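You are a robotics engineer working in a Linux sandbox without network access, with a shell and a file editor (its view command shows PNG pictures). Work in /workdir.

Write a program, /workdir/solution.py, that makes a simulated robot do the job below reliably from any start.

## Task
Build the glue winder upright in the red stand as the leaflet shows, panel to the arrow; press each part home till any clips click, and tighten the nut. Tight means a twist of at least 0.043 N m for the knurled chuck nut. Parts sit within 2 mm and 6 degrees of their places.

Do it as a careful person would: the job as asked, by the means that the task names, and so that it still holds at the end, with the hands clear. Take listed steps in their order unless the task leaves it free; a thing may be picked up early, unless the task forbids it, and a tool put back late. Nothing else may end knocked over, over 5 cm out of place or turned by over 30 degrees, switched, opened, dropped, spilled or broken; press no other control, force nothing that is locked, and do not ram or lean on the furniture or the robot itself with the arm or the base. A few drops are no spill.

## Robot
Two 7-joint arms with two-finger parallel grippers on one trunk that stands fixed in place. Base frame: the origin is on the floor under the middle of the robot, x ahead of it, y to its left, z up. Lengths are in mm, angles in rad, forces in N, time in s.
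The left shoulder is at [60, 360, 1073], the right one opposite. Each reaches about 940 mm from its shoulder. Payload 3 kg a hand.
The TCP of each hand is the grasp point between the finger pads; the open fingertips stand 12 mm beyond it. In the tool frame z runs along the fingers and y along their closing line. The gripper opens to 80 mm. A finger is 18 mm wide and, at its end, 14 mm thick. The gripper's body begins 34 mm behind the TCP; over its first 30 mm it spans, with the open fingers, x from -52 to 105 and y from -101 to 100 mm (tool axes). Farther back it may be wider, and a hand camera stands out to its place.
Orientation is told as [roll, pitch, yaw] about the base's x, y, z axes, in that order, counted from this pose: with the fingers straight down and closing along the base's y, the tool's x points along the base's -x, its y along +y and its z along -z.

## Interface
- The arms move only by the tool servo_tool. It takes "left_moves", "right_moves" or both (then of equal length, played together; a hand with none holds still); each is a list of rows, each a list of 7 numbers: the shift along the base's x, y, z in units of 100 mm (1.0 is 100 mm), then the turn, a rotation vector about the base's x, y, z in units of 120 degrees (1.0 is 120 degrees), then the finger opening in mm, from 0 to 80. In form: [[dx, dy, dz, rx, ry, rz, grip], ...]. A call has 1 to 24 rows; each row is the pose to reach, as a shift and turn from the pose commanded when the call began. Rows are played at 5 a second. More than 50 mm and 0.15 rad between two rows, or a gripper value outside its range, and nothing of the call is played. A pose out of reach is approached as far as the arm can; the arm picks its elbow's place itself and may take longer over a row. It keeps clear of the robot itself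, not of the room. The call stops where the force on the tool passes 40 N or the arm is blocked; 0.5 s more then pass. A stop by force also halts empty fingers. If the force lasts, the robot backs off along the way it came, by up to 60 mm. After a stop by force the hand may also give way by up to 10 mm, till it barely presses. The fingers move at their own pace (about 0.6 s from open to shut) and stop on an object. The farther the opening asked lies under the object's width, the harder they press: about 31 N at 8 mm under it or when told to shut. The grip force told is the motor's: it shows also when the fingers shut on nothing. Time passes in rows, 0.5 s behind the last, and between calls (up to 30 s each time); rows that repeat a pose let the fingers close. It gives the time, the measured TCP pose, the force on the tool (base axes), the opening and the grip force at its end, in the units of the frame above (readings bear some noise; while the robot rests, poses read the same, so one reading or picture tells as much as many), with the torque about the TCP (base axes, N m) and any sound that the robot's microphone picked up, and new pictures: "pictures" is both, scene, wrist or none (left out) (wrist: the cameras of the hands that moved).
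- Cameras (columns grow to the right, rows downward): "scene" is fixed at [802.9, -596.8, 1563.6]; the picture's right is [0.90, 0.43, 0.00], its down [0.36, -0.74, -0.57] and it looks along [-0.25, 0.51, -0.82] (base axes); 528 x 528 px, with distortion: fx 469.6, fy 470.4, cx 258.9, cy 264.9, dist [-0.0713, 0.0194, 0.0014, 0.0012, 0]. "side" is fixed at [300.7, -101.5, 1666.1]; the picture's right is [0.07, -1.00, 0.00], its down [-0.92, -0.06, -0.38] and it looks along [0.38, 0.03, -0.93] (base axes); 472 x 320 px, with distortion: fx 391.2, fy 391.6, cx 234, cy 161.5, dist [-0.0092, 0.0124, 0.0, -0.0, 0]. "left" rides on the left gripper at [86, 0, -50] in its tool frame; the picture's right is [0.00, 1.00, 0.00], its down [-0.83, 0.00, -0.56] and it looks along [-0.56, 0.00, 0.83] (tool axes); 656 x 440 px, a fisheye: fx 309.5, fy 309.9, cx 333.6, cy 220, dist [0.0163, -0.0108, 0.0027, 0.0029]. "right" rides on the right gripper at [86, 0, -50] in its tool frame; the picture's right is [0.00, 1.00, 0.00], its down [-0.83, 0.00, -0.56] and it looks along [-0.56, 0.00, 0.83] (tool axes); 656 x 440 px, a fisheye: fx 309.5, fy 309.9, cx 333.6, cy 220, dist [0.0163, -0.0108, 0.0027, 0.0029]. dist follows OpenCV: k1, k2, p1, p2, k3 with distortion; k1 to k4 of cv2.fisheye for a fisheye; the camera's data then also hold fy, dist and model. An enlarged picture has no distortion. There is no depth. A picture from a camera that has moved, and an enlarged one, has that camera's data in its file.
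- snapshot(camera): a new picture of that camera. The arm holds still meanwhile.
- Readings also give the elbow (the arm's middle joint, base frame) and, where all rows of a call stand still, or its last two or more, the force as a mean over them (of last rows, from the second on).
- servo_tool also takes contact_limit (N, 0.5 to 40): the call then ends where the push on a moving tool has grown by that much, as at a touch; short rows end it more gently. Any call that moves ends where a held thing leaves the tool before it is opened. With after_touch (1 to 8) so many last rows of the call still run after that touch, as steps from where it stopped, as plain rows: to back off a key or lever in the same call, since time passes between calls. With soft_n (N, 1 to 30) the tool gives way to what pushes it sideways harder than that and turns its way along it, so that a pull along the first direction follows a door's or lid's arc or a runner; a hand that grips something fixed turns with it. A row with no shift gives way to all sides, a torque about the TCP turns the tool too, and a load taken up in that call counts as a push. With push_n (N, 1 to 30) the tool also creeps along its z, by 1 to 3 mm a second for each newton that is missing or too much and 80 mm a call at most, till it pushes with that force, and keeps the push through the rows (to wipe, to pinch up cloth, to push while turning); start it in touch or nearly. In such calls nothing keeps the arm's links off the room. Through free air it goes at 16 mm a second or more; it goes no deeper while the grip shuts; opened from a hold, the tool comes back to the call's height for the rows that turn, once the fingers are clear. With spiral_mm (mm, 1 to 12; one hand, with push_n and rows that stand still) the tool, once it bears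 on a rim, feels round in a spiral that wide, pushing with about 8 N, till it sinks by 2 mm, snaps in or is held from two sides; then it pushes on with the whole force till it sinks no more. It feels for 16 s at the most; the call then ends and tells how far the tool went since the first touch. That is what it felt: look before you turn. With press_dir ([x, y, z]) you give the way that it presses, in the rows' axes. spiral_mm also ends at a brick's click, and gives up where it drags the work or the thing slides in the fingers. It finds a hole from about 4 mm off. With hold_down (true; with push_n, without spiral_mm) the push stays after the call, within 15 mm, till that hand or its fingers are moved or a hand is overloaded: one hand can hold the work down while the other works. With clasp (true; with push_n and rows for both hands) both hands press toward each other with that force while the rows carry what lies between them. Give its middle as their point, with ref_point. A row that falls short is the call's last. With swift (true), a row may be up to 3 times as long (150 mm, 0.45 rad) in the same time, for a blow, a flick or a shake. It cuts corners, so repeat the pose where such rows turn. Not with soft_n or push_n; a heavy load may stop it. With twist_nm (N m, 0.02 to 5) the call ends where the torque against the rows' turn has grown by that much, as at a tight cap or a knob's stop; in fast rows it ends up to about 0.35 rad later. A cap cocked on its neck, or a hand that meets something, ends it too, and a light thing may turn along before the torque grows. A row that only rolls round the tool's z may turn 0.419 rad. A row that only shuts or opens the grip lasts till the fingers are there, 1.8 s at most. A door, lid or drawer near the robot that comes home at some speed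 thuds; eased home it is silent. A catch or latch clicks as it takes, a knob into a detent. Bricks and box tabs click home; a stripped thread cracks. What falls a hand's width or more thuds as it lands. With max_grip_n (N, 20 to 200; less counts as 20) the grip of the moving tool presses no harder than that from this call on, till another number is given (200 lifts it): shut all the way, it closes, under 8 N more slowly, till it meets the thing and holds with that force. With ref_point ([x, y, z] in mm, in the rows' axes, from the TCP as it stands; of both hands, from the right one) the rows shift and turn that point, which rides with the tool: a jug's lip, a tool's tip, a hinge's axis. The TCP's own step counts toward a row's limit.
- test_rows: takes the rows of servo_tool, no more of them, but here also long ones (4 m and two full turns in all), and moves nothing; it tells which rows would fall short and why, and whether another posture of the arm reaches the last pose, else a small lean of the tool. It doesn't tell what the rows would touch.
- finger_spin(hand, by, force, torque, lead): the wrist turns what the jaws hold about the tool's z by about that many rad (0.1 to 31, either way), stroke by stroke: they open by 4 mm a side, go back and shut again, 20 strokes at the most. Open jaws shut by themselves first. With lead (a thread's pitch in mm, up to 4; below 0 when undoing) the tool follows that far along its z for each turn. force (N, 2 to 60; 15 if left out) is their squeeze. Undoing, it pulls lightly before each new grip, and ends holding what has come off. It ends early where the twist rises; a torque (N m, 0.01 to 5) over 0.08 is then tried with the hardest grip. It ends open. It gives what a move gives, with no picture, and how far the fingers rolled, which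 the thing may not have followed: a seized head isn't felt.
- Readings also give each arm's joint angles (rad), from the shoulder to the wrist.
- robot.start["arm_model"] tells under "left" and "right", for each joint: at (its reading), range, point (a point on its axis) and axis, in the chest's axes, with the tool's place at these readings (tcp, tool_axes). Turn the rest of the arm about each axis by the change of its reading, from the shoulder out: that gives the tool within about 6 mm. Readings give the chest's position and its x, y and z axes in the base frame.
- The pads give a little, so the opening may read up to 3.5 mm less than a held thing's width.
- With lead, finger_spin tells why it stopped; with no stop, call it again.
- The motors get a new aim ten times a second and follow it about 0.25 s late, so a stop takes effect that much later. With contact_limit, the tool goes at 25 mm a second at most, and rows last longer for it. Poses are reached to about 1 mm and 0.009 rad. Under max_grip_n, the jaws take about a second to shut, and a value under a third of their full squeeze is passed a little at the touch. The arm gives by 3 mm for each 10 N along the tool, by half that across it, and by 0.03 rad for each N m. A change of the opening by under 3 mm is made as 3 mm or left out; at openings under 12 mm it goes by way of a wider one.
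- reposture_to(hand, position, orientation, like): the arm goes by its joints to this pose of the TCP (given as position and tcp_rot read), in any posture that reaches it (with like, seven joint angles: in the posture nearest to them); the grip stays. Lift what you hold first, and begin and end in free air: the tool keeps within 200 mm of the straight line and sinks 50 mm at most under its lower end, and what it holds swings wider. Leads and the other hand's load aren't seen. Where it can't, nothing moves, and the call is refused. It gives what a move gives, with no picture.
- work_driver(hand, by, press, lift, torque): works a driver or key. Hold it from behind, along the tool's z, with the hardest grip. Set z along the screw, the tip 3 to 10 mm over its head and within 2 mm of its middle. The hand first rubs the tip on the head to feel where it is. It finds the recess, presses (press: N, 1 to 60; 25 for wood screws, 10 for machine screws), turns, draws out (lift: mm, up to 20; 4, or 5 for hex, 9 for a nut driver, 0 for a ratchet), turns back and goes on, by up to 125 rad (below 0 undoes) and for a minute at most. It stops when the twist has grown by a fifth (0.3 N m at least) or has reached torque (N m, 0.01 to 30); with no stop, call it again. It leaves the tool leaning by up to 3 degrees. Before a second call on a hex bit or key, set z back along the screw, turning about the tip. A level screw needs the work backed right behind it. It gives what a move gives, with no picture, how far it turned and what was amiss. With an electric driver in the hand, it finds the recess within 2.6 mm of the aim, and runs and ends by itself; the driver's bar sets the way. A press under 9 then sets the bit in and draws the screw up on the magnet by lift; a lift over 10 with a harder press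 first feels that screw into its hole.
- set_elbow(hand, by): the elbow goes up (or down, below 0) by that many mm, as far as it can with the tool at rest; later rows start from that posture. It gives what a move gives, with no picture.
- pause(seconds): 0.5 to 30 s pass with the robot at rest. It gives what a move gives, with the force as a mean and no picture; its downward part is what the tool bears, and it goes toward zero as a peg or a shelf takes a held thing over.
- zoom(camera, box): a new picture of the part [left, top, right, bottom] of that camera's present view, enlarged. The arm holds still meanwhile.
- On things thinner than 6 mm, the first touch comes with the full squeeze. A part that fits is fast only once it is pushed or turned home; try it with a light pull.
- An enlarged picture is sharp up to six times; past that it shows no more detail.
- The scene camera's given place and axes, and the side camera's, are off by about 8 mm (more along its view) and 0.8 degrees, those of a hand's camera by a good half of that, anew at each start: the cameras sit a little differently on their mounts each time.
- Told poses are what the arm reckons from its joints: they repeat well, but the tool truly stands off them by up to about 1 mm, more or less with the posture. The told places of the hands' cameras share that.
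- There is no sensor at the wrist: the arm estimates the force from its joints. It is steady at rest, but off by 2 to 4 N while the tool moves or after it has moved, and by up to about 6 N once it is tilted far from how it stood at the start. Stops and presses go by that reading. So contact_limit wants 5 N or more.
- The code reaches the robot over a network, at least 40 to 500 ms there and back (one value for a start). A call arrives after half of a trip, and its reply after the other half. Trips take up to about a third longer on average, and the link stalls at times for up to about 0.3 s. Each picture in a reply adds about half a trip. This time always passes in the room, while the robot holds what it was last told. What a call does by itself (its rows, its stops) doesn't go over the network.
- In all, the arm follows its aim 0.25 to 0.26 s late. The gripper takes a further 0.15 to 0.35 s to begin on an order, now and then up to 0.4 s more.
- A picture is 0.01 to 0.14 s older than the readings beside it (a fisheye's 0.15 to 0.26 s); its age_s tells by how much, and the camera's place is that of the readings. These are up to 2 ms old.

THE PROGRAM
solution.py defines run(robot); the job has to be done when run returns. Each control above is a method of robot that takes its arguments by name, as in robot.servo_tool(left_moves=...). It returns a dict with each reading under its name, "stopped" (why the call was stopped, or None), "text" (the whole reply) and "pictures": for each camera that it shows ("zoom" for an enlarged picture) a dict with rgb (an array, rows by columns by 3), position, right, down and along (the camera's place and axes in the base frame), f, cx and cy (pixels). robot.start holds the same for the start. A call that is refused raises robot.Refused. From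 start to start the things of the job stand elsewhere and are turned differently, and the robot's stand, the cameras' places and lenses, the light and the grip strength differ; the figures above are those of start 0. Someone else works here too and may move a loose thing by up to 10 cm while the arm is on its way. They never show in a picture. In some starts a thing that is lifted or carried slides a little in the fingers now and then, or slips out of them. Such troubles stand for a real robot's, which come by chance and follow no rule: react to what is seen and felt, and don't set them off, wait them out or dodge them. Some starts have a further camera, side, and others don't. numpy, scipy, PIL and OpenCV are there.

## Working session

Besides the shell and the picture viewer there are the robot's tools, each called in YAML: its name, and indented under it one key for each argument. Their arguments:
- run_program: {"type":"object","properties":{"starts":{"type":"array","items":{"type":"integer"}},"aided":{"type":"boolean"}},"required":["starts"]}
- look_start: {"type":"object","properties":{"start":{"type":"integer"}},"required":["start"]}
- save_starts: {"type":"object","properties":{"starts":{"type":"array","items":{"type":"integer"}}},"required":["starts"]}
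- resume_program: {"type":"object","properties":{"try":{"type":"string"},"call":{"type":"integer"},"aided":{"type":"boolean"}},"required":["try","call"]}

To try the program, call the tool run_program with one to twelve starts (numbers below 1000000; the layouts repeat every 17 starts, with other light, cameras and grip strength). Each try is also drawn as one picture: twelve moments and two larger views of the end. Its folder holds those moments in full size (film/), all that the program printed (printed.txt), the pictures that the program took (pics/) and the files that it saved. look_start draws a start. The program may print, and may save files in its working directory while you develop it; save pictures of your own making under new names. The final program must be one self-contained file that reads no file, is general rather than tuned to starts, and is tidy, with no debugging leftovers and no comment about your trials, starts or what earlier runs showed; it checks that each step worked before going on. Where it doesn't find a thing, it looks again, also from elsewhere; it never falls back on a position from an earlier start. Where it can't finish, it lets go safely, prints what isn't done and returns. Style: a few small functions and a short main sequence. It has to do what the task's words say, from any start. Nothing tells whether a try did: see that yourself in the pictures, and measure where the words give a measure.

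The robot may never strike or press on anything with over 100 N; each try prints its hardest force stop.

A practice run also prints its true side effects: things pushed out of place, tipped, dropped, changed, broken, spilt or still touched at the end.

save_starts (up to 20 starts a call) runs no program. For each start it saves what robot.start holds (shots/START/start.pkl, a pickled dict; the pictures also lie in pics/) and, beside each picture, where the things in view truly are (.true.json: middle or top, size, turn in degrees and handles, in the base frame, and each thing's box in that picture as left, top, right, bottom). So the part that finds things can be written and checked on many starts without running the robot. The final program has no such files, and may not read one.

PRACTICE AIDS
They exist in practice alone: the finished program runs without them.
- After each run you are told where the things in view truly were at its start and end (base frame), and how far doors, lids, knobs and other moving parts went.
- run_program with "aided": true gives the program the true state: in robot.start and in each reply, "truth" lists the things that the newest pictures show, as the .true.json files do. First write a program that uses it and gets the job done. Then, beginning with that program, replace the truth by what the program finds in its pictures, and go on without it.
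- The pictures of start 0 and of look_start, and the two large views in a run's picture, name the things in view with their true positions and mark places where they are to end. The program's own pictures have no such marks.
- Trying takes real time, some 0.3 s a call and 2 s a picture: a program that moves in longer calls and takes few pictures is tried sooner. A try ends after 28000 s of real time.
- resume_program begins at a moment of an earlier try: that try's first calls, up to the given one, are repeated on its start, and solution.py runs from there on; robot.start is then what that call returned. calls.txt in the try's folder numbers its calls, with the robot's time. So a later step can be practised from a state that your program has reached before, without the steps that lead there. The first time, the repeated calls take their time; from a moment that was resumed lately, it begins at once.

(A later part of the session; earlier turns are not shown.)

```bash
cd /workdir; cat src/e_arm.py src/f_room.py
```

```text
# ---------------------------------------------------------------- the arms

DOWNWARD = pose(rot=np.diag([-1.0, 1.0, -1.0]))
SPARE_AT_LEAST, SPARE_AT_EASE = np.full(7, 0.08), np.array([0.5, 0.2, 1.2, 0.17, 1.0, 0.55, 0.2])  # rad, off the joints' ends


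def swing_and_roll(tool):
    """A tool's orientation as a roll about the vertical, then a swing (a rotation vector) away from straight down."""
    swing = unit(np.cross(-Z, tool[:3, 2])) * np.arccos(np.clip(-tool[2, 2], -1, 1))
    return np.r_[swing, heading(Rotation.from_rotvec(-swing).apply(-tool[:3, 0]))]


def path(start, goal, rises=(0, 0), whole_turns=0, speed=45.0):
    """Poses a row apart, eased at both ends: up by the first rise, straight across and down by the second."""
    first, last = np.r_[start[:3, 3], swing_and_roll(start)], np.r_[goal[:3, 3], swing_and_roll(goal)]
    last[6] = first[6] + (last[6] - first[6] + 180) % 360 - 180 + 360 * whole_turns
    corners = np.array([first, first, last, last])
    corners[1:3, 2] += rises
    legs = np.diff(corners, axis=0)
    turns = np.hypot(np.linalg.norm(legs[:, 3:6], axis=1), np.radians(legs[:, 6]))
    times = np.r_[0, np.cumsum(np.maximum(np.linalg.norm(legs[:, :3], axis=1) / speed, turns / 0.125) + 1e-6)]
    count = int(np.ceil(times[-1] + (1.0 if times[-1] > 0.4 else 0)))
    steps = np.minimum(np.minimum(np.arange(count) + 1, count - np.arange(count)) / 2, 1)
    rows = np.array([np.interp(np.cumsum(steps) / steps.sum() * times[-1], times, column) for column in corners.T]).T
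    return [nudge(row[:6]) @ turn(Z, row[6]) @ DOWNWARD for row in rows]


class Chain:
    """The joints of one arm."""

    def __init__(self, start, side):
        model, chest = start["arm_model"][side], pose(start["chest position"], np.transpose(start["chest axes"]))
        self.zero, (low, high) = np.array(model["at"]), np.transpose(model["range"])
        self.low, self.high = low + (0.04, 0.04, 0.04, 0.5, 0.04, 0.04, 0.04), high - 0.04
        self.points, self.axes = apply(chest, model["point"]), unit(model["axis"]) @ chest[:3, :3].T
        self.tool = chest @ pose(model["tcp"], np.transpose(model["tool_axes"]))

    def forward(self, joints):
        """The tool's pose, and a point and the axis of each joint."""
        link, points, axes = np.eye(4), [], []
        turns = Rotation.from_rotvec(self.axes * (joints - self.zero)[:, None]).as_matrix()
        for point, axis, rot in zip(self.points, self.axes, turns):
            points.append(apply(link, point))
            axes.append(link[:3, :3] @ axis)
            link = link @ pose(point - rot @ point, rot)
        return link @ self.tool, np.array(points), np.array(axes)

    def solve(self, goal, joints, spare=0.0, tries=14):
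        """Joint angles near these that reach the goal with that much to spare, or None."""
        low, high = self.low + spare, self.high - spare
        for _ in range(tries):
            tool, points, axes = self.forward(joints)
            error = np.r_[(goal[:3, 3] - tool[:3, 3]) / 300, rotvec(tool, goal)]
            if np.abs(error).max() < 0.004:
                return joints
            slopes = np.r_[np.cross(axes, tool[:3, 3] - points).T / 300, axes.T]
            ease = np.clip(np.minimum(joints - low, high - joints) / 0.5, 0.2, 1) ** 2
            upward = np.eye(7)[2] * np.clip(-0.1 * joints[2], -0.03, 0.03) * (np.abs(error).max() > 0.03)
            step = upward + ease * (slopes.T @ np.linalg.solve(slopes * ease @ slopes.T + 1e-3 * np.eye(6), error - slopes @ upward))
            joints = np.clip(joints + step * min(1, 0.5 / np.abs(step).max()), low, high)
        return None

    def reach(self, goal, spare=SPARE_AT_LEAST):
        """Joint angles that reach the goal with the elbow up, or None."""
        if np.linalg.norm(apply(goal, -207 * Z) - self.points[0]) > 810:
            return None
        facing, middle = np.radians(heading(goal[:3, 3] - self.points[0])), (self.low[6] + self.high[6]) / 2
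        roll = (facing + np.radians(swing_and_roll(goal)[3]) - middle + np.pi) % (2 * np.pi) - np.pi + middle
        return self.solve(goal, np.clip([facing, 0.6, 0, 1.9, 0, 0.65, roll], self.low + spare, self.high - spare), spare, 25)

    def balls(self, joints, with_hand=False):
        """Middles and radii of balls that cover the arm from the shoulder to the flange, or to the fingers."""
        tool, points, axes = self.forward(joints)
        shoulder, elbow, wrist = points[[0, 3, 4]]
        ends = [(0, 0, -215), (0, 0, -150), (0, -55, -65), (0, 55, -65), (70, 0, -70), (0, 0, -20)][:6 if with_hand else 2]
        middles = np.array([*np.linspace(shoulder, elbow, 3), *np.linspace(elbow, wrist, 5)[1:4], wrist + 60 * axes[5],
                            wrist - 60 * axes[5], *apply(tool, ends)])
        return middles, np.array([90, 90, 90, 75, 75, 80, 62, 62, 62, 58, 58, 58, 50, 55][:len(middles)])


class Arm:
    """One arm with its gripper and its hand camera."""

    def __init__(self, robot, side):
        self.robot, self.side, self.chain = robot, side, Chain(robot.start, side)
        self.lens, self.clicked = robot.start["pictures"][side], False
        self.read(robot.start)
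        self.aim, self.grip, self.load, self.grasp, self.taken_from = self.tool, 80.0, None, None, None
        axes = np.transpose([self.lens[key] for key in ("right", "down", "along")])
        self.mount = inverse(self.tool) @ pose(self.lens["position"], Rotation.from_matrix(axes).as_matrix())
        self.home = self.high_up(pose(self.chain.points[0] * (2, 1.06, 1)) @ DOWNWARD)

    def read(self, reply):
        at, rot, self.width, force, joints = (reply[f"{self.side}_{key}"] for key in (
            "position", "tcp_rot", "gripper_width", "contact_force", "joint angles"))
        self.tool = pose(at, Rotation.from_euler("xyz", rot).as_matrix()) @ DOWNWARD
        self.force, self.joints, self.reply = np.array(force), np.array(joints), reply
        self.clicked |= "heard: snap" in reply.get("text", "")

    def play(self, poses, grip=None, rest=0, **options):
        """Aims at the poses, one a row, and rests for some rows. Gives the reason if it didn't get there."""
        self.grip = self.grip if grip is None else float(np.clip(grip, 0, 80))
        poses = [*poses, *poses[-1:] * rest]
        while poses:
            count = len(poses) if len(poses) <= 22 else 18
            rows = [[*((p - self.aim)[:3, 3] / 100).tolist(), *(rotvec(self.aim, p) / np.radians(120)).tolist(), self.grip]
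                    for p in poses[:count]]
            self.read(self.robot.servo_tool(**{f"{self.side}_moves": rows}, **options))
            if self.reply["stopped"] or "out of reach" in self.reply["text"]:
                self.aim = self.tool
                return self.reply["stopped"] or "at the end of its reach"
            self.aim, poses = poses[count - 1], poses[count:]
        return None

    def go(self, poses, grip=None, rest=0, **options):
        """As play, where nothing should stop the arm."""
        reason = self.play(poses, grip, rest, **options)
        if reason:
            raise Trouble(f"the {self.side} arm was {reason}")

    def set_grip(self, opening, rest=1, **options):
        self.go([self.aim], opening, rest, **options)

    def aim_for(self, tool):
        """The aim that brings the tool to this pose, given how far it stands off its aim now."""
        return tool @ inverse(self.tool) @ self.aim

    def home_in(self, tool, within=0.7):
        """Goes slowly down to the pose, or till it touches, and tells whether it got there.

        A small roll on the way makes the arm finish even its shortest step."""
        aim = shift(z=2) @ tool
        for _ in range(6):
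            self.play([*path(self.aim, aim @ turn(Z, 1.2), speed=4), aim], rest=1, contact_limit=8)
            off, touched = (self.tool - tool)[:3, 3], self.reply["stopped"]
            note('    home_in',off,self.force,touched and 'TOUCH')
            if touched or np.all(np.abs(off) < (within, within, 0.35)):
                break
            aim = pose(self.aim[:3, 3] - off * (0.7, 0.7, 1), tool[:3, :3])
        return distance(self.tool, tool) < 3

    def refold(self, tool, joints):
        """Goes by the joints to a pose in free air, in about this posture."""
        rot = Rotation.from_matrix((tool @ inverse(DOWNWARD))[:3, :3]).as_euler("xyz")
        self.read(self.robot.reposture_to(hand=self.side, position=tool[:3, 3].tolist(), orientation=rot.tolist(), like=joints.tolist()))
        self.aim = tool if distance(tool, self.tool) < 3 else self.tool

    def high_up(self, tool):
        """The pose with the same orientation and bearing in which the wrist stands high over the table."""
        shoulder = self.chain.points[0]
        wrist = shoulder + 400 * unit((apply(tool, -207 * Z) - shoulder) * (1, 1, 0)) + 230 * Z
        return pose(wrist + 207 * tool[:3, 2], tool[:3, :3])

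    def effort(self, tool):
        """A cost that is low for poses near the shoulder with the camera on the robot's side."""
        out = tool[:3, 3] - self.chain.points[0]
        return np.linalg.norm(out) / 500 + 0.2 * tool[:3, 0] @ unit(out)

    def has_hold(self, grasp):
        """Whether the fingers stand as far apart as the part is wide."""
        return max(grasp.width - 4, grasp.width / 3) < self.width < grasp.width + 1.5

    def held(self):
        """The part in the fingers, at its place in the room."""
        return Thing(self.load.shape, self.tool @ self.load.pose)

    def fingers(self):
        return [Thing(FINGER, self.tool @ turn(Z, side) @ shift(y=self.width / 2)) for side in (0, 180)]

    def zoom(self, point, radius):
        """An enlarged picture of a ball round a point."""
        x, y, z = apply(inverse(self.tool @ self.mount), point)
        slant, lens = np.arctan2(np.hypot(x, y), z), self.lens
        slant *= 1 + sum(k * slant ** (2 * i + 2) for i, k in enumerate(lens["dist"]))
        middle = np.array([lens["cx"], lens["cy"]]) + lens["f"] * slant * unit([x, y])
        size = np.array(lens["rgb"].shape[1::-1])
        half = np.clip(lens["f"] * np.arctan(radius / np.linalg.norm([x, y, z])), 30, size.min() / 2 - 1)
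        middle = np.clip(middle, half, size - half - 1)
        box = np.round(np.r_[middle - half, middle + half]).astype(int).tolist()
        return self.robot.zoom(camera=self.side, box=box)["pictures"]["zoom"]


# ---------------------------------------------------------------- moving about

TABLE_HEIGHT = 740.0  # a first guess, till the stand is found


def finger_boxes(narrowest, widest):
    """Boxes round the fingers between two openings, in the tool's axes."""
    boxes = np.array([[(-8.7, 0, -5), (8.7, 14.2, 10.3)], [(-6, 0, 10), (6, 14.2, 12.4)], [(-10.5, 8, -36), (10.5, 27, -5)]])
    boxes += np.array([[0, narrowest / 2, 0], [0, widest / 2, 0]])
    return np.r_[boxes, np.sort(boxes * (1, -1, 1), axis=1)]


def hand_boxes(opening, load=None):
    """Boxes round the fingers, the hand and what it holds, in the tool's axes."""
    held = [] if load is None else [[(each.min(axis=0), each.max(axis=0)) for each in np.array_split(
        load.dots[np.argsort(load.shape.dots[:, 2])], 4)]]
    return np.concatenate([finger_boxes(0, opening), HAND, *held])


def gap(boxes, tool, points):
    """The least gap between boxes on the tool and these points."""
    local = apply(inverse(tool), points[np.abs(points - tool[:3, 3]).max(axis=1) < 190])
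    return np.maximum(boxes[:, :1] - local, local - boxes[:, 1:]).max(axis=2).min(initial=100)


def lowest(boxes, tool):
    return tool[2, 3] + np.minimum(boxes[:, 0] * tool[2, :3], boxes[:, 1] * tool[2, :3]).sum(axis=1).min()


class Room:
    """The two arms and what is known of their surroundings."""

    def __init__(self, robot):
        self.arms, self.refusal = [Arm(robot, side) for side in ("left", "right")], robot.Refused
        self.things, self.built, self.misses, self.table = {}, ["stand"], {}, TABLE_HEIGHT

    def other(self, arm):
        return self.arms[arm is self.arms[0]]

    def nearest_arm(self, point):
        return min(self.arms, key=lambda arm: np.linalg.norm(arm.chain.points[0] - point))

    def loose(self):
        return [name for name in self.things if name in PARTS and name not in self.built]

    def lose(self, name):
        """Notes that a part isn't where it was thought to be."""
        self.misses.setdefault(name, []).append(self.things.pop(name).middle)

    def screens(self):
        return [thing for name, thing in self.things.items() if name not in (*POSTS, "bolts")]

    def dots(self, without=()):
        return np.concatenate([np.zeros((0, 3))] + [t.dots for name, t in self.things.items() if name not in without])

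    def floor(self, points, margin=0.0):
        """The height of the table or the board under each point, the boards taken wider by the margin."""
        boards = [np.abs(apply(inverse(self.things[name].pose), points)[..., :2]) < BOARD.high[:2] + margin for name in POSTS]
        return self.table + BOARD.high[2] * np.any(np.all(boards, axis=-1), axis=0)

    def on_table(self, point):
        x, y, _ = apply(inverse(self.things["stand"].pose), point)
        return -315 < x < 400 and -240 < y < 220

    def has_place_for(self, part, thing):
        """Whether a part may be there: on the table, not in another thing and not where it was looked for in vain."""
        others, (along, behind, _) = cKDTree(self.dots(without=POSTS)), apply(inverse(self.things["leaflet"].pose), thing.middle)
        return (self.on_table(thing.middle) and (behind < 0 or abs(along) > LEAFLET.high[0]) and -12 < thing.dots[:, 2].min() - self.table < 25
                and np.mean(others.query(thing.dots)[0] < 2) < 0.15
                and all(np.linalg.norm(thing.middle - miss) > 6 for miss in self.misses.get(part.name, ())))

    def links_leeway(self, arm, joints, dots):
        """How much more room than needed the arm's links have from the table and the things."""
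        middles, radii = arm.chain.balls(joints)
        low = middles[:, 2] - radii < dots[:, 2].max(initial=self.table) + 15
        gaps = np.linalg.norm(middles[low, None] - dots[::3], axis=2) - radii[low, None]
        return min(np.min(middles[:, 2] - radii) - self.table - 15, gaps.min(initial=100) - 10)

    def arms_leeway(self, arm, joints):
        """How much more room than needed the arm has from the other one."""
        other = self.other(arm)
        (mine, my_radii), (theirs, their_radii) = arm.chain.balls(joints, True), other.chain.balls(other.joints, True)
        return np.min(np.linalg.norm(mine[:, None] - theirs, axis=2) - my_radii[:, None] - their_radii) - 20

    def follow(self, arm, joints, poses, dots):
        """The joint angles at the end of these poses, or None if the arm can't go through them."""
        def leeway():
            return np.array([self.links_leeway(arm, joints, dots), self.arms_leeway(arm, joints)])

        wanted = np.minimum(leeway() - 3, -6)
        for tool in poses:
            joints = arm.chain.solve(tool, joints)
            if joints is None or np.any(leeway() < wanted):
                return None
        return joints

    def route(self, arm, start, joints, goal, opening):
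        """The lowest clear way to the goal and the joint angles there, or None."""
        def room_at(tool):
            return min(gap(boxes, tool, dots), lowest(boxes, tool) - self.table - 4)

        boxes, dots, climb = hand_boxes(opening, arm.load), self.dots(), (goal - start)[2, 3]
        at_ends = min(room_at(start), room_at(goal)) - 0.5
        roll = (swing_and_roll(goal)[3] - swing_and_roll(start)[3] + 180) % 360 - 180
        ways = [(0, 0), (25, 25), *[np.maximum((climb, -climb), 0) + more for more in (0, 30, 70, 120, 180)],
                *itertools.product((0, 50, 110), repeat=2)]
        for whole_turns, wanted in ((0, min(at_ends, 12)), (0, min(at_ends, 12) - 3), (-int(np.sign(roll)), min(at_ends, 12))):
            clear = (path(start, goal, rises, whole_turns) for rises in ways
                     if all(room_at(tool) >= wanted for tool in path(start, goal, rises, whole_turns, speed=12)))
            for poses in itertools.islice(clear, 3):
                end = self.follow(arm, joints, poses, dots)
                if end is not None:
                    return poses, end
        return None

    def try_move(self, arm, goal, grip=None, rest=7):
        """Moves the arm to the goal if there is a clear way, and tells whether there was one."""
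        if distance(arm.aim, goal) < 3 and angle(arm.aim, goal) < 1 and grip in (None, arm.grip):
            return True
        for _ in range(3):
            way = self.route(arm, arm.aim, arm.joints, goal, max(arm.width, arm.grip if grip is None else grip))
            if not way or not arm.play(way[0], grip, rest):
                return bool(way)
            if arm.reply["stopped"]:
                raise Trouble(f"the {arm.side} arm was {arm.reply['stopped']}")
        return False

    def refold_for(self, arm, goal):
        """Lifts the hand high and there folds the arm as the goal needs it. Tells whether that could be done."""
        postures = (arm.chain.reach(goal, spare) for spare in (SPARE_AT_EASE, SPARE_AT_LEAST))
        ways = (self.route(arm, goal, joints, arm.high_up(goal), arm.width) for joints in postures if joints is not None)
        way = next(filter(None, ways), None)
        if not way:
            return False
        if not self.try_move(arm, arm.high_up(arm.aim), rest=0):
            self.park(self.other(arm), refold=False)
            arm.go(path(arm.aim, arm.high_up(arm.aim), (60, 0), speed=20))
        note('  refold',arm.side,arm.joints,way[1])
        arm.refold(arm.high_up(goal), way[1])
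        return True

    def move(self, arm, goal, grip=None, rest=7):
        """Moves the arm to the goal, if need be with the other arm out of the way and in another posture."""
        if self.try_move(arm, goal, grip, rest):
            return
        self.park(self.other(arm))
        if not (self.try_move(arm, goal, grip, rest) or self.refold_for(arm, goal) and self.try_move(arm, goal, grip, rest)):
            raise Trouble(f"the {arm.side} arm finds no clear way")

    def park(self, arm, refold=True):
        if not self.try_move(arm, arm.home, rest=0) and refold:
            self.refold_for(arm, arm.home)

    def hands(self):
        return [thing for arm in self.arms for thing in (*arm.fingers(), Thing(PALM, arm.tool))]

    def look(self, arm, point, radius, screens=()):
        return View(arm.zoom(point, radius), arm.tool, arm.mount, [*self.hands(), *screens])

    def go_to_see(self, arm, point, stations):
        """Brings the arm's camera to the first (azimuth, elevation, distance) from the point that it can reach."""
        boxes, dots = hand_boxes(80), self.dots()
        for azimuth, elevation, away in stations:
            tool = pose(point) @ turn(Z, azimuth) @ turn(Y, -max(35 - elevation, 0)) @ DOWNWARD
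            tool[:3, 3] += apply(turn(Z, azimuth) @ turn(Y, elevation), -away * X) - tool[:3, :3] @ arm.mount[:3, 3]
            if gap(boxes, tool, dots) > 20 and lowest(boxes, tool) > self.table + 30:
                joints = arm.chain.reach(tool)
                if joints is not None and self.arms_leeway(arm, joints) > 0 and self.try_move(arm, tool, 80):
                    return True
        return False
```

```bash
cd /workdir; cat src/h_survey.py src/i_plan.py
```

```text
# ---------------------------------------------------------------- getting to know the table

def view_from_above(room, arm, point, radius, away=330):
    """A picture of a place on the table from the arm's side, or None if the arm can't get there."""
    facing = heading(point - arm.chain.points[0])
    stations = [(facing + aside, elevation, away + more)
                for more in (0, 90, 220) for elevation in (62, 52, 72, 40) for aside in (0, 30, -30)]
    return room.look(arm, point, radius) if room.go_to_see(arm, point, stations) else None


def find_stand(room):
    """Finds the stand in wide views of the table and checks it from nearer. Gives each arm's wide view."""
    for ahead, aside in ((600, 170), (520, 330), (720, 60)):
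        views = {arm: view for arm, side in zip(room.arms, (1, -1))
                 if (view := view_from_above(room, arm, np.array([ahead, side * aside, room.table]), 450, away=480))}
        for _, stand in search([*views.values()], STAND, "red", [(UPRIGHT, yaw) for yaw in range(0, 90, 10)], room.table)[:3]:
            view = view_from_above(room, room.nearest_arm(stand.middle), stand.middle, 90)
            if not view:
                continue
            quarters = [best_match(view, [turned(stand, quarter + a) for a in (-6, -3, 0, 3, 6)], 30, 0.8)[1]
                        for quarter in (0, 90, 180, 270)]
            score, stand = max(((confirm(each, [view], lean=0.1), each) for each in quarters), key=lambda pair: pair[0])
            if score > 0.25:
                room.things.update({"stand": stand, "leaflet": Thing(LEAFLET, stand.pose @ shift(y=160)),
                                    "next kit": Thing(NEXT_KIT, stand.pose)})
                return views
    raise Trouble("the red stand is nowhere to be seen")


def calibrate(room, arm):
    """Finds how the camera truly sits on the hand, from pictures of the fingers, and then the stand by that camera."""
    stand, fingers, sights = room.things["stand"], [], []
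    facing = heading(stand.middle - arm.chain.points[0])
    for opening, asides in zip((70, 50, 30), ((0, 15, -15), (70, 55, 40, 25, 10), (-70, -55, -40, -25, -10))):
        if room.go_to_see(arm, stand.middle, [(facing + aside, elevation, away) for away, elevation in (
                (260, 55), (380, 45), (550, 40)) for aside in asides]):
            sights.append((room.look(arm, stand.middle, 65), stand))
        arm.set_grip(opening, rest=3)
        view = View(arm.zoom(arm.tool[:3, 3], opening / 2 + 32), np.eye(4), arm.mount, [Thing(PALM, np.eye(4))])
        fingers += [(view, Thing(FINGER, inverse(arm.tool) @ finger.pose)) for finger in arm.fingers()]
    mount = Thing(None, arm.mount)
    for view, _ in fingers + sights:
        view.mount = mount
    if np.nanmean(fit(fingers, {mount: slack(mount.pose, 4, 0.6)}, (7, 3, 1.5))) < 0.3:
        raise Trouble(f"the {arm.side} camera doesn't show its fingers where they should be")
    arm.mount = mount.pose
    fit(sights, {stand: slack(stand.pose, 20, (0.1, 0.1, 3))}, (25, 4, 2))


def find_fixtures(room, overviews, views):
    """Finds the leaflet and the two boards, each near its place round the stand."""
    stand = room.things["stand"].pose
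    room.table = stand[2, 3]
    room.things.update({"bolts": Thing(BOLTS, stand), "next kit": Thing(NEXT_KIT, stand)})
    for name, shape, at in (("leaflet", LEAFLET, (-10, 195)), ("left board", BOARD, (-150, -15)), ("right board", BOARD, (155, -25))):
        guesses = [Thing(shape, stand @ shift(*at) @ turn(Z, yaw)) for yaw in np.arange(-15, 15.1, 1.5)]
        found = [best_match(view, guesses, 90, 2.5)[1] for view in overviews]
        scores = [np.nanmean(np.r_[0, fit([(view, thing) for view in overviews + views], {thing: slack(
            thing.pose, (10, 10, 0.1), (0.01, 0.01, 2))}, widths=(6, 5, 4, 3, 2, 1.5, 1))]) for thing in found]
        thing = found[np.argmax(np.multiply(scores, [sum(view.colour_share(each) for view in overviews) for each in found]))]
        room.things[name] = thing if shape is LEAFLET else Thing(POSTS[name], thing.pose)


def second_look(room, shape, thing):
    """Whether a close view from another side bears out that the thing is there, and has this shape."""
    arm, seen = room.nearest_arm(thing.middle), Thing(shape, thing.pose)
    facing = heading(thing.middle - arm.chain.points[0])
    if not room.go_to_see(arm, thing.middle, [(facing + aside, elevation, away) for away, elevation in (
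            (230, 55), (330, 50), (450, 45)) for aside in (40, -40, 20, -20, 0)]):
        return False
    view = room.look(arm, thing.middle, shape.radius + 25, room.screens())
    _, seen = best_match(view, [turned(seen, yaw) for yaw in (0, -5, 5)], 12, 0.5)
    score = confirm(seen, [view], play=(3, 3, 1))
    thing.pose = seen.pose
    return score > 0.22


def identify(room, parts, views, tumbled=False):
    """Notes those of the parts that the views show, the surest first and no two in one place."""
    def sought(part):
        return ROD_IN_HOLDER if part.name == "rod" and not tumbled else part.shape

    for effort in (1, 3, 8):
        for view in views:
            view.screens += [thing for thing in room.screens() if thing not in view.screens]
        found = [(score, part, Thing(part.shape, thing.pose)) for part in parts if part.name not in room.things
                 for score, thing in search(views, sought(part), part.colour, part.stances(tumbled), room.table + 4,
                                            room.on_table, effort, part.mark)]
        for score, part, thing in sorted(found, key=lambda each: -each[0]):
            if score > 0.26 / effort ** 0.4 and part.name not in room.things and room.has_place_for(part, thing):
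                if score > 0.45 or second_look(room, sought(part), thing):
                    room.things[part.name] = thing


def scan(room, places, away=330):
    """Views of these places (in the stand's axes), each by the arm nearest to it."""
    points, views = apply(room.things["stand"].pose, places), []
    for arm in room.arms:
        mine = [point for point in points if room.nearest_arm(point) is arm]
        if mine:
            room.park(room.other(arm))
        views += [view_from_above(room, arm, point, 0.41 * away, away) for point in mine]
    return [view for view in views if view]


TILES = [(x, y, 0) for i, x in enumerate((-240, -80, 80, 240)) for y in (-150, -10, 130)[::(-1) ** i]]


def survey(room):
    overviews = find_stand(room)
    for arm in sorted(room.arms, key=lambda arm: arm is room.nearest_arm(room.things["stand"].middle)):
        room.park(room.other(arm))
        calibrate(room, arm)
    for arm, view in overviews.items():
        view.mount.pose = arm.mount
    views = scan(room, TILES)
    find_fixtures(room, [*overviews.values()], views)
    identify(room, PARTS.values(), views)


def find(room, part):
    """Looks for a part that has gone astray: round where it was last, then all over the table, then from farther off."""
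    last = apply(inverse(room.things["stand"].pose), room.misses.get(part.name, np.zeros((0, 3)))[-1:]) * (1, 1, 0)
    for places, away in ((np.reshape([(at - 30 * X, at + 30 * X) for at in last], (-1, 3)), 330), (TILES, 300), (TILES, 420)):
        identify(room, [part], scan(room, places, away), tumbled=True)
        if part.name in room.things:
            return
    raise Trouble(f"the {part.name} is nowhere to be seen")


# ---------------------------------------------------------------- choosing grasps

TILTS = sorted({*range(-165, 181, 15), -50, -40, 40, 50})
SQUARE, ASKEW = ((0, 0),), (*[(lean, 0) for lean in (-8, 8, -16, 16)], *[(0, skew) for skew in (-15, 15, -30, 30)])
EFFORTS = list(itertools.product((SQUARE, ASKEW), (SPARE_AT_EASE, SPARE_AT_LEAST)))
HAND_CORNERS = np.array([corner for box in HAND for corner in itertools.product(*box.T)])


def nearest_rest(at):
    return max((UPRIGHT, UPSIDE_DOWN, ON_FRONT, ON_BACK, ON_SIDE, inverse(ON_SIDE)), key=lambda rest: rest[2, :3] @ at[2, :3])


def centred(shape, load):
    """The pose in the tool, shifted to the middle between the fingers."""
    return shift(y=-apply(load, shape.middle)[1]) @ load


class Grasp:
    """A way to hold a part, given by the tool's pose on it and the height from which on the pads bear.

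    Where room is short the hand leans to one side or is skewed about the vertical; the part follows as the fingers close."""

    def __init__(self, part, tool, width, tips, cost, lean=0, skew=0):
        self.part, self.pose, self.width, self.cost, self.lean, self.skew = part, tool, width, cost, lean, skew
        self.opening = max(width + 7 + abs(skew) * min(part.shape.radius, 30) / 30, 14)
        self.stretch, self.boxes = np.arange(max(tips, 0), part.top, 0.1)[:, None] * Z, finger_boxes(width, self.opening)
        self.tips = np.array(list(itertools.product((-8.8, 8.8), np.unique(self.boxes[[0, 3], :, 1]), (-5, 12.4))))

    def firm(self, load):
        """Whether the pads cover enough of the part's axis when it has this pose in the tool."""
        x, _, z = np.abs(apply(load, self.stretch) - 4 * Z).T
        return np.sum((x < 7.5) & (z < 8.6) & (0.78 * x + z < 13)) >= min(0.6 * len(x), 40)

    def on(self, room, at, spare):
        """The tool's pose on the part at a pose, that far over the floor, and the part's pose in the tool then; or None."""
        tool = at @ self.pose
        if abs(tool[2, 1]) > 0.35 or tool[2, 2] > -0.4:
            return None
        leaning = about(apply(tool, 7.5 * Z), turn(Z, self.skew) @ turn(unit(np.cross(tool[:3, 1], Z)), self.lean))
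        tips = apply(leaning @ tool, self.tips)
        tool = shift(z=max(0.0, spare - np.min(tips[:, 2] - room.floor(tips, 1.5)))) @ leaning @ tool
        load = centred(self.part.shape, inverse(tool) @ leaning @ at)
        return (tool, load) if self.firm(load) else None


def grasps_of(part, leans):
    """Grasps across the part, turned about its axis and tilted about the closing line; a round one also from end to end."""
    for side, tilt, tips, (lean, skew) in itertools.product(part.sides or range(0, 360, 30), TILTS, part.tips, leans):
        tool = turn(Z, side) @ turn(Y, tilt) @ DOWNWARD @ shift(x=4 * np.sin(np.radians(tilt)), z=-7.5)
        cost = 0.6 * part.tips.index(tips) + 0.2 * (side in part.sides[2:]) + abs(skew) / 20
        yield Grasp(part, shift(z=tips - apply(tool, PAD)[:, 2].min()) @ tool, part.width(side), tips, cost, lean, skew)
    for side, way, (lean, skew) in itertools.product(range(0, 360, 30), (90, -90), leans):
        if not part.sides and part.shape.high[2] < 40:
            tool = pose(part.shape.middle) @ turn(Z, side) @ turn(X, way) @ shift(z=-6)
            yield Grasp(part, tool, part.shape.high[2], 0, 0.8 + abs(skew) / 20, lean, skew)


@dataclass(eq=False)
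class Move:
    """One grasp that takes a part to a goal, with what it costs and the loose parts that are in its way."""
    arm: Arm
    grasp: Grasp
    tool: np.ndarray
    load: np.ndarray
    cost: float
    blockers: list
    goal: np.ndarray = None
    last: bool = False  # whether the goal is in the build


class Planner:
    """Finds ways to move one part among the other things."""

    def __init__(self, room, part, looks=()):
        self.room, self.part, self.at, self.looks = room, part, room.things[part.name].pose, looks
        self.grasps, self.patience = {}, 30000
        self.loose = {name: room.things[name].dots for name in room.loose() if name not in (part.name, "rod")}
        build, foot = room.dots(without={*room.things} - {*room.built} | {part.name}), room.things["stand"].pose[:3, 3]
        self.build = np.r_[build, foot + np.arange(0, build[:, 2].max() - foot[2], 2)[:, None] * Z]  # with its upright axis
        self.fixed = room.dots(without=[part.name, *self.loose, *room.built])
        self.everything, self.holds, self.reached, self.spare = room.dots(without=[part.name]), {}, {}, SPARE_AT_EASE

    def judge(self, grasp, tool):
        """What it costs to have the hand there, and the loose parts in its way; None if it can't be there."""
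        self.patience -= 1
        if self.patience < 0:
            raise Trouble(f"no way was found to move the {self.part.name}")
        corners = apply(tool, HAND_CORNERS)
        headroom = np.min(corners[:, 2] - self.room.floor(corners, 15))
        if (headroom < 4 or gap(HAND, tool, self.fixed) < 6 or gap(HAND, tool, self.build) < 5
                or gap(grasp.boxes, tool, self.build) < 0.1 or gap(grasp.boxes, tool, self.fixed) < 0.4):
            return None
        gaps = {name: min(gap(grasp.boxes, tool, dots), gap(HAND, tool, dots) - 2)
                for name, dots in self.loose.items() if np.abs(dots[0] - tool[:3, 3]).max() < 220}
        blockers = [name for name in gaps if gaps[name] < 2]
        tight = min([10, headroom, *[each for each in gaps.values() if each >= 2]])
        return 1.5 * np.arccos(np.clip(-tool[2, 2], -1, 1)) + 3 / tight + 6 * len(blockers), blockers

    def reaches(self, arm, tool, lift=shift(z=50)):
        """Whether the arm gets there, and so lifted too."""
        key = arm.side, lift.tobytes(), self.spare.sum(), tool.round(1).tobytes()
        if key not in self.reached:
            joints = arm.chain.reach(tool, self.spare)
            self.reached[key] = (joints is not None and self.room.links_leeway(arm, joints, self.everything) > 0
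                                 and arm.chain.solve(lift @ tool, joints, SPARE_AT_LEAST / 2) is not None)
        return self.reached[key]

    def holds_at(self, at, leans):
        """The ways to take hold of the part at a pose, the cheapest first.

        The move for which the last look was taken counts as cheaper, and after two looks its arm keeps the task."""
        key, dots = (at.tobytes(), leans), apply(at, self.part.shape.dots)
        if leans not in self.grasps:
            self.grasps[leans] = list(grasps_of(self.part, leans))
        if key not in self.holds:
            spare = 0.7 + min(0.0, np.min(dots[:, 2] - self.room.floor(dots, -2))) if at is self.at else 1.1
            holds, arms = [], [self.looks[-1].arm] if at is self.at and len(self.looks) > 1 else self.room.arms
            for grasp in self.grasps[leans]:
                tool, load = grasp.on(self.room, at, spare) or (None, None)
                verdict = tool is not None and gap(HAND, tool, dots) > 4 and self.judge(grasp, tool)
                if verdict and grasp.skew and cKDTree(apply(tool @ load, self.part.shape.dots)).query(
                        self.everything, distance_upper_bound=2)[0].min() < 2:
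                    continue
                for arm in arms if verdict else ():
                    begun = any(look.arm is arm and angle(look.tool, tool) < 20 for look in self.looks[-1:])
                    cost = grasp.cost + verdict[0] + arm.effort(tool) + 5 * abs(tool[2, 1]) - 0.7 * begun
                    holds.append(Move(arm, grasp, tool, load, cost, verdict[1]))
            self.holds[key] = sorted(holds, key=lambda hold: hold.cost)
        return self.holds[key]

    def moves(self, at, goals, leans, lift):
        """For each hold of the part at a pose, the best way to one of the goals."""
        for hold in self.holds_at(at, leans):
            options = []
            for goal in goals:
                tool = goal @ inverse(hold.load)
                tips = apply(tool, hold.grasp.tips)
                verdict = (tool[2, 2] < -0.4 and np.all(tips[:, 2] > self.room.floor(tips) + 0.3)
                           and self.reaches(hold.arm, hold.tool) and self.judge(hold.grasp, tool))
                if verdict:
                    options.append(replace(hold, goal=goal, cost=hold.cost + verdict[0] + hold.arm.effort(tool),
                                           blockers=hold.blockers + verdict[1]))
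            yield from itertools.islice((move for move in sorted(options, key=lambda move: move.cost)
                                         if self.reaches(hold.arm, move.goal @ inverse(hold.load), lift)), 1)

    def best_move(self, at, goals, leans=SQUARE, lift=shift(z=30)):
        return min(itertools.islice(self.moves(at, goals, leans, lift), 6), key=lambda move: move.cost, default=None)

    def seats(self):
        """The poses in the build that are right for the part."""
        spins = (0,) if self.part.name == "housing" else (0, 180) if self.part.sides else range(0, 360, 30)
        height = self.part.seat + self.part.drops * (self.part.travel + 1)
        return [self.room.things[self.part.base].pose @ shift(z=height) @ turn(Z, spin) for spin in spins]

    def free_spots(self, away_from=()):
        """A few level places on the mat and the boards with much room round them, near the robot and off these points."""
        grid = apply(self.room.things["stand"].pose, list(itertools.product(range(-230, 231, 10), range(-170, 101, 10), [0])))
        crowd = np.r_[self.everything[self.everything[:, 2] < self.room.table + 100], np.reshape(away_from, (-1, 3))]
        space, size = cKDTree(crowd[:, :2]).query(grid[:, :2])[0], np.linalg.norm(self.part.shape.high[:2]) + 3
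        near = np.min([np.linalg.norm(grid - arm.chain.points[0], axis=1) for arm in self.room.arms], axis=0)
        good = (space > self.part.shape.radius + 8) & (self.room.floor(grid, size) == self.room.floor(grid, -size))
        spots = []
        for spot in grid[good][np.argsort((np.abs(near - 620) / 6 - np.minimum(space, 80))[good])]:
            if len(spots) < 5 and all(np.linalg.norm(spot - other) > 60 for other in spots):
                spots.append(np.r_[spot[:2], self.room.floor(spot)])
        return spots

    def stopovers(self, rests, away_from=()):
        """Poses at free spots in which the part lies flat, in lists by rest and spot."""
        for rest, spot in itertools.product(rests, self.free_spots(away_from)):
            things = [resting(self.part.shape, rest, yaw, spot) for yaw in range(0, 360, 30)]
            yield [thing.pose for thing in things
                   if np.all(self.room.floor(thing.dots, 3) == spot[2]) and np.all(self.room.floor(thing.dots, -3) == spot[2])]

    def toward_seat(self, at, stops, leans=SQUARE):
        """The first move of a way into the build on which the part is put down so many times, or None."""
        if not stops:
            seats, top = self.seats(), self.room.things[list(self.part.gates)[0]]
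            return self.best_move(at, seats, leans, top.pose @ shift(z=top.shape.high[2] + 20) @ inverse(seats[0]))
        lying = (ON_FRONT, ON_SIDE) if at[2, 2] < -0.7 else () if at[2, 2] > 0.7 else (nearest_rest(at),)
        for goals in self.stopovers((UPRIGHT, *lying)):
            moves = [move for move in (self.best_move(at, [goal], leans) for goal in goals) if move]
            for move in sorted(moves, key=lambda move: move.cost):
                if self.toward_seat(move.goal, stops - 1):
                    return move
        return None

    def next_move(self):
        """The next move toward the seat, by the way with the fewest stops."""
        for stops, leans, self.spare in [(stops, leans, spare) for counts in ((0, 1), (2,)) for leans, spare in EFFORTS
                                         for stops in counts]:
            move = self.toward_seat(self.at, stops, leans)
            if move:
                return replace(move, last=not stops)
        raise Trouble(f"there is no way to bring the {self.part.name} to its place")

    def move_aside(self, away_from):
        """A move that takes the part to a free spot off these points, upright if that can be."""
        for leans, self.spare in EFFORTS:
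            for goals in self.stopovers((UPRIGHT, nearest_rest(self.at)), away_from):
                move = self.best_move(self.at, goals, leans)
                if move:
                    return move
        raise Trouble(f"there is no way to put the {self.part.name} aside")
```

```bash
cd /workdir; cat src/j_hands.py src/k_build.py
```

```text
# ---------------------------------------------------------------- taking and putting down

def over(room, arm, tool, opening, margin):
    """The tool's pose, raised till the hand and its load are that far from everything."""
    boxes, dots = hand_boxes(opening, arm.load), room.dots()
    for _ in range(150):
        if min(gap(boxes, tool, dots), lowest(boxes, tool) - room.table - 5) >= margin:
            break
        tool = shift(z=2) @ tool
    return tool


def settled(part, at):
    """The pose with a small tilt taken out, and with its x level if the part is round and doesn't stand."""
    if not part.sides and abs(at[2, 2]) < 0.99:
        at = at @ turn(Z, np.degrees(np.arctan2(at[2, 0], -at[2, 1])))
    tilt = np.cross(at[:3, :3] @ nearest_rest(at)[2, :3], Z)
    return about(apply(at, part.shape.middle), nudge(np.r_[0, 0, 0, tilt])) @ at if np.linalg.norm(tilt) < 0.09 else at


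def measure(room, move):
    """Fits the part's pose to two close views from over it, and tells whether it is there."""
    arm, part, opening = move.arm, move.grasp.part, move.grasp.opening
    thing = room.things[part.name]
    room.park(room.other(arm))
    hover = over(room, arm, move.tool, opening, 12)
    swings = [about(thing.middle, turn(Z, degrees)) @ hover for degrees in (50, -50, 30, -30)]
    firsts = sorted(swings[:2], key=lambda tool: angle(tool, arm.tool)) + swings[2:] + [shift(z=50) @ hover]
    if not any(room.try_move(arm, over(room, arm, tool, opening, 12), opening) for tool in firsts):
        room.move(arm, shift(z=30) @ hover, opening)
    views = [room.look(arm, thing.middle, part.shape.radius + 12, room.screens())]
    room.move(arm, hover, opening)
    views.append(room.look(arm, thing.middle, part.shape.radius + 12, room.screens()))
    best_of(views, thing, [turn(axis, 180) for axis in (X, Y, Z)], 4, (4, 4, 6), 6)
    thing.pose = settled(part, thing.pose)
    shares = fit([(view, thing) for view in views], {thing: slack(pose(thing.middle), 1, (0.01, 0.01, 2))},
                 (1.2,), (0.25, 0.2, 0.15, 0.1))
    return np.mean(np.nan_to_num(shares) * [view.colour_share(thing) for view in views]) > 0.2


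def rise(room, arm, margin=15):
    """Goes straight up till the hand and its load are clear."""
    arm.go(path(arm.aim, over(room, arm, arm.aim, arm.width, margin), speed=8))


def grip(room, move):
    """Takes hold of the part."""
    arm, grasp, name = move.arm, move.grasp, move.grasp.part.name
    hover = over(room, arm, move.tool, grasp.opening, 10)
    room.move(arm, hover, grasp.opening, rest=0)
    if not arm.home_in(move.tool):
        raise Trouble(f"something is in the way of the {arm.side} hand")
    load = inverse(arm.tool) @ move.tool @ move.load
    arm.set_grip(0, rest=2, max_grip_n=20 if grasp.part.top < 3 else 200)
    note('  width',arm.width,'of %.1f'%grasp.width,arm.reply[arm.side+'_finger_force'])
    if not arm.has_hold(grasp):
        raise Trouble(f"the fingers didn't get the {name}")
    thing = room.things.pop(name)
    arm.load = Thing(thing.shape, centred(thing.shape, pose(load[:3, 3], move.load[:3, :3])))
    arm.grasp, arm.taken_from, arm.clicked = grasp, thing.pose, False


def let_go(room, arm):
    """Opens the fingers and draws them back. Gives the part that they held."""
    thing = room.things[arm.grasp.part.name] = arm.held()
    arm.load = None
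    arm.set_grip(arm.grasp.opening, rest=2)
    rise(room, arm, 8)
    return thing


def put_down(room, arm, goal):
    tool = goal @ inverse(arm.load.pose)
    room.move(arm, over(room, arm, tool, arm.width, 12), rest=1)
    arm.home_in(tool)
    let_go(room, arm)


def take(room, part, plan=Planner.next_move, depth=0):
    """Takes the part by the move that the plan gives, once nothing is in the way and a close look bears it out."""
    looks = []
    for _ in range(9):
        if part.name not in room.things:
            find(room, part)
        move = plan(Planner(room, part, looks))
        note(part.name,move.arm.side,label(move.grasp),'last' if move.last else 'stopover %s'%six(move.goal),move.blockers)
        if move.blockers and depth < 2:
            put_aside(room, PARTS[move.blockers[0]], np.r_[apply(move.tool, HAND_CORNERS), room.things[part.name].dots], depth + 1)
        elif move.blockers:
            break
        elif looks and looks[-1].arm is move.arm and (len(looks) > 1 or angle(looks[-1].tool, move.tool) < 40):
            grip(room, move)
            rise(room, move.arm)
            return move
        elif measure(room, move):
            looks.append(move)
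        else:
            room.lose(part.name)
            looks = []
    raise Trouble(f"the {part.name} can't be taken")


def put_aside(room, part, away_from, depth=0):
    move = take(room, part, lambda planner: planner.move_aside(away_from), depth)
    put_down(room, move.arm, move.goal)


def clear_round_stand(room):
    """Puts those parts aside which no hand would get at once the build has grown as far as their turn."""
    future, stand = copy.copy(room), room.things["stand"]
    future.things, future.built = dict(room.things), list(room.built)
    for part in PARTS.values():
        if part.name in room.things and np.linalg.norm(room.things[part.name].middle - stand.middle) < 130:
            future.things[part.name] = room.things[part.name]
            planner = Planner(future, part)
            planner.spare = SPARE_AT_LEAST
            if not any(planner.reaches(hold.arm, hold.tool) for hold in planner.holds_at(planner.at, SQUARE)):
                put_aside(room, part, apply(stand.pose, outline(0, 140)))
        future.things[part.name] = Thing(part.shape, future.things[part.base].pose @ shift(z=part.seat))
        future.built.append(part.name)


def fetch(room, part):
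    """Takes the part in a way that lets it go into the build; turns it or hands it on by putting it down."""
    for _ in range(5):
        move = take(room, part)
        if move.last:
            return move
        put_down(room, move.arm, move.goal)
    raise Trouble(f"the {part.name} can't be brought into a fit position")


# ---------------------------------------------------------------- building

WELL_SEEN = 0.26


def watch(room, arm, point):
    """Brings the other arm's camera to where it sees the point past this arm's hand and fingers."""
    def cost(off, azimuth, elevation, away):
        ray = point + np.arange(-away, 0, 8)[:, None] * apply(turn(Z, azimuth) @ turn(Y, elevation), X)
        return (abs(off - 45) / 15 + away / 150 + abs(elevation - 24) / 10 + abs((azimuth - facing + 180) % 360 - 180) / 60
                + max(15 - gap(HAND, arm.tool, ray), 0) / 3)

    other, closing = room.other(arm), heading(arm.tool[:3, 1])
    facing = heading(point - other.chain.points[0])
    options = [(off, azimuth, elevation, away)
               for off in (45, 35, 55, 25, 65) for azimuth in closing + np.array([off, -off, 180 + off, 180 - off])
               for elevation in (24, 32, 40) for away in (250, 320, 400, 480, 600)]
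    stations = [option[1:] for option in sorted(options, key=lambda option: cost(*option))]
    if not room.go_to_see(other, point, stations):
        room.refold_for(other, other.home)
        if not room.go_to_see(other, point, stations):
            raise Trouble(f"the {other.side} arm finds no place from which to watch the build")


def sight(room, arm, thing, point, radius=38, play=2.0):
    """Fits the thing and the build to a view of the point by each camera. Tells how well the thing shows."""
    built = [each for name, each in room.things.items() if name in room.built and each is not thing]
    views = [room.look(each, point, radius, [thing, *room.screens()]) for each in (arm, room.other(arm))]
    eye = views[0].eye
    cameras = {view.mount: slack(view.mount.pose, 1.5, spread) for view, spread in zip(views, (0.001, 0.05))}
    lock_on([(view, each) for view in views for each in built], cameras, 4)
    leans = [turn(axis, degrees / max(thing.shape.radius, 15)) for degrees in (150, -150, 300, -300) for axis in (X, Y)]
    best_of(views, thing, leans, play, 3, 2.5 * np.max(play))
    loose = {each: slack(pose(each.middle), 0.15, 0.3) for each in built[1:]}
    shares = fit([(view, each) for each in (thing, *built) for view in views],
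                 {**loose, **cameras, thing: slack(pose(thing.middle), np.divide(play, 2), 1.5)}, widths=(0.25, 0.2, 0.15, 0.1, 0.1))
    shown = showing(thing, views, shares)
    for each in (thing, *built):
        each.pose = pose(eye - views[0].eye) @ each.pose
    return shown


def sight_in_build(room, arm, part, thing):
    """As sight, for a part that is in the build. Of the rod no end shows there, so its height is left as it is."""
    if part.name == "rod":
        return sight(room, arm, thing, apply(thing.pose, 36 * Z), 52, (3, 3, 0.05))
    return sight(room, arm, thing, apply(thing.pose, min(part.shape.middle[2], 20) * Z))


def check_load(room, arm):
    """Finds by both cameras how the part truly sits in the fingers."""
    held = arm.held()
    for play in (2, 4):
        shown = sight(room, arm, held, held.pose[:3, 3], play=play)
        if shown > WELL_SEEN:
            break
    if shown < WELL_SEEN / 2:
        raise Trouble(f"the {arm.grasp.part.name} doesn't show between the fingers")
    arm.load.pose = inverse(arm.tool) @ held.pose


def in_line(room, part, gate, height, now):
    """The pose in which the part is in line with the gate and that far over it, and is turned the least from now."""
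    at = room.things[gate].pose @ shift(z=part.gates[gate] + height)
    spin = heading((inverse(at) @ now)[:3, 0])
    return at @ turn(Z, 180 * round(spin / 180) if part.sides else spin)


def tool_in_line(room, arm, gate, height):
    return in_line(room, arm.grasp.part, gate, height, arm.held().pose) @ inverse(arm.load.pose)


def height_over(room, arm, gate):
    """How high the held part's bottom is over the mouth of the gate."""
    return (inverse(room.things[gate].pose) @ arm.held().pose)[2, 3] - arm.grasp.part.gates[gate]


def steer(room, arm, gate, heights, aside=(0, 0), **options):
    """Takes the held part through these heights over the gate, in line with it. Tells whether nothing stopped it."""
    aims = [shift(*aside, (arm.tool - arm.aim)[2, 3]) @ arm.aim_for(tool_in_line(room, arm, gate, each)) for each in heights]
    return not arm.play([*path(arm.aim, aims[0], speed=6), *aims[1:]], rest=1, **options)


def descend(room, arm, gate, height):
    """Lowers the held part, in line with the gate, to that height over it. Tells whether nothing stopped it."""
    now = height_over(room, arm, gate)
    return now < height + 1.5 or steer(room, arm, gate, np.linspace(now, height, int((now - height) / 4) + 2), contact_limit=12)


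def enter(room, arm, gate):
    """Lowers the held part into the gate; where it lands on the rim, lifts it and tries again a little aside."""
    for tries in range(18):
        free = descend(room, arm, gate, 3)
        if tries % 3 == 0:
            check_load(room, arm)
        if free:
            steer(room, arm, gate, (3, 1.5, 0, -1.5, -3), apply(turn(Z, 137.5 * tries), 0.2 * np.sqrt(tries) * X)[:2])
        note('  peck',gate,six(inverse(room.things[gate].pose)@arm.held().pose),'h %.2f'%height_over(room, arm, gate),arm.force)
        if height_over(room, arm, gate) < -1.5:
            return
        arm.go([shift(z=3) @ arm.aim, shift(z=6) @ arm.aim], rest=1)
    raise Trouble(f"the {arm.grasp.part.name} doesn't go into the {gate}")


def press(arm, force, depth):
    """Pushes straight down till the force is reached or the hand has sunk that far, and eases off.

    The arm bends outward under the load, so its aim is drawn back to keep the hand in place."""
    free, start, lag = arm.force, arm.tool[:3, 3], (arm.tool - arm.aim)[:3, 3]
    inward = unit((arm.chain.points[0] - start) * (1, 1, 0))
    for _ in range(25):
        push, gone = arm.force - free, arm.tool[:3, 3] - start
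        if push[2] > force or -gone[2] > depth:
            break
        down = np.clip((force - push[2]) / 2.5, 1.2, 2.5)
        aside = (0.2 * down * inward + 0.15 * push) * (push[2] > 2.5) - 0.7 * gone
        if arm.play([shift(*aside[:2], -down) @ arm.aim], rest=1):
            return
        note('   press gone',arm.tool[:3,3]-start,'lag',(arm.tool-arm.aim)[:3,3],arm.force-free,arm.width,'%.1f'%angle(arm.tool,arm.aim))
    arm.play(path(arm.aim, pose(arm.tool[:3, 3] - lag, arm.aim[:3, :3]), speed=3))


def hold_over(room, move):
    """Brings the part over the build, and the other hand's camera to where it can watch."""
    arm, part = move.arm, move.grasp.part
    goal = in_line(room, part, list(part.gates)[0], 8, move.goal)
    room.move(arm, over(room, arm, goal @ inverse(arm.load.pose), arm.width, 7))
    watch(room, arm, goal[:3, 3])
    check_load(room, arm)


def push_in(room, arm):
    """Takes the held part through its gates and presses it home."""
    part = arm.grasp.part
    for gate in part.gates:
        if height_over(room, arm, gate) > 60:
            room.park(room.other(arm))
            descend(room, arm, gate, 6)
            watch(room, arm, arm.held().pose[:3, 3])
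        enter(room, arm, gate)
    descend(room, arm, part.base, 4 - part.travel)
    note('   press from %.2f'%(height_over(room, arm, part.base)+part.travel))
    press(arm, part.press, height_over(room, arm, part.base) + part.travel + 5)
    let_go(room, arm)


def drop_in(room, arm):
    """Lets the held part slide into a pocket that is too narrow for the fingers, from just over its rim."""
    part = arm.grasp.part
    descend(room, arm, part.base, 3)
    check_load(room, arm)
    tool = tool_in_line(room, arm, part.base, 0)
    rim = room.things[part.base].pose[2, 3] + part.gates[part.base]
    arm.home_in(shift(z=max(rim + 0.2 - lowest(arm.grasp.boxes, tool), 0)) @ tool, within=0.25)
    thing = let_go(room, arm)
    thing.pose = in_line(room, part, part.base, -part.travel, thing.pose)


def press_on_top(room, arm, part, force):
    """Presses on the part with the fingertips, or with one of them if it lies in a pocket. Gives the arm that did it."""
    corners, thing = part.shape.triangles.reshape(-1, 3), room.things[part.name]
    opening = 40 if part.drops else 7 if part.name in ON_THE_SHAFT else 0
    crown = corners[np.hypot(*corners[:, :2].T) > 3.6 * (part.name in ON_THE_SHAFT), 2].max() + FINGER.high[2]
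    at = pose(apply(thing.pose, crown * Z), room.things["stand"].pose[:3, :3])
    tools = [at @ turn(Z, side) @ DOWNWARD @ shift(y=27 * part.drops) for side in ((0, 180) if part.drops else (90, 270))]
    options = [(each.effort(tool) + (each is not arm), each, tool) for each in room.arms for tool in tools
               if gap(HAND, tool, room.dots()) > 3 and each.chain.reach(tool) is not None]
    if not options:
        raise Trouble(f"no hand gets over the {part.name}")
    _, arm, tool = min(options, key=lambda option: option[0])
    room.move(arm, over(room, arm, tool, opening, 8), opening, rest=1)
    arm.home_in(shift(z=2 + 2 * part.drops) @ tool)
    arm.clicked = False
    press(arm, force, 12)
    thing.pose[2, 3] += min((arm.tool - tool)[2, 3], 0)
    rise(room, arm, 8)
    return arm


def misfit(room, arm, part):
    """How far a part in the build is aside of its seat and over it, and how it leans. None if it doesn't show."""
    thing = room.things[part.name]
    was, shown = thing.pose, sight_in_build(room, arm, part, thing)
    if shown < WELL_SEEN:
        thing.pose = was
    at = inverse(room.things[part.base].pose @ shift(z=part.seat)) @ thing.pose
    note('SEATED',part.name,six(at),'%.2f'%shown,'CLICKED' if arm.clicked else '')
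    return (np.hypot(*at[:2, 3]), at[2, 3], np.degrees(np.arccos(min(at[2, 2], 1)))) if shown > WELL_SEEN / 2 else None


def make_sure(room, arm, part):
    """Tells whether the part is home. If it stands too high, or its clips haven't clicked, it is pressed again."""
    clicked = False
    for presses in range(3):
        clicked |= arm.clicked and part.has_clips
        aside, high, lean = misfit(room, arm, part) or (np.inf, 0, 0)
        if aside < 2 and high < (1, 1.5, 2)[presses] and lean < part.lean and (clicked or not part.has_clips or presses):
            return True
        if aside > 4 or high > 12 or presses == 2:
            break
        arm = press_on_top(room, arm, part, max(1.4 * part.press, 8))
        watch(room, arm, room.things[part.name].middle)
    return clicked


def add_to_build(room, part):
    """Notes the part as built. Its pose is turned to agree with the stand's as far as its shape allows."""
    thing = room.things[part.name]
    spin = heading((inverse(room.things["stand"].pose) @ thing.pose)[:3, 0])
    thing.pose = thing.pose @ turn(Z, -180 * round(spin / 180) if part.sides else -spin)
    room.built.append(part.name)
```

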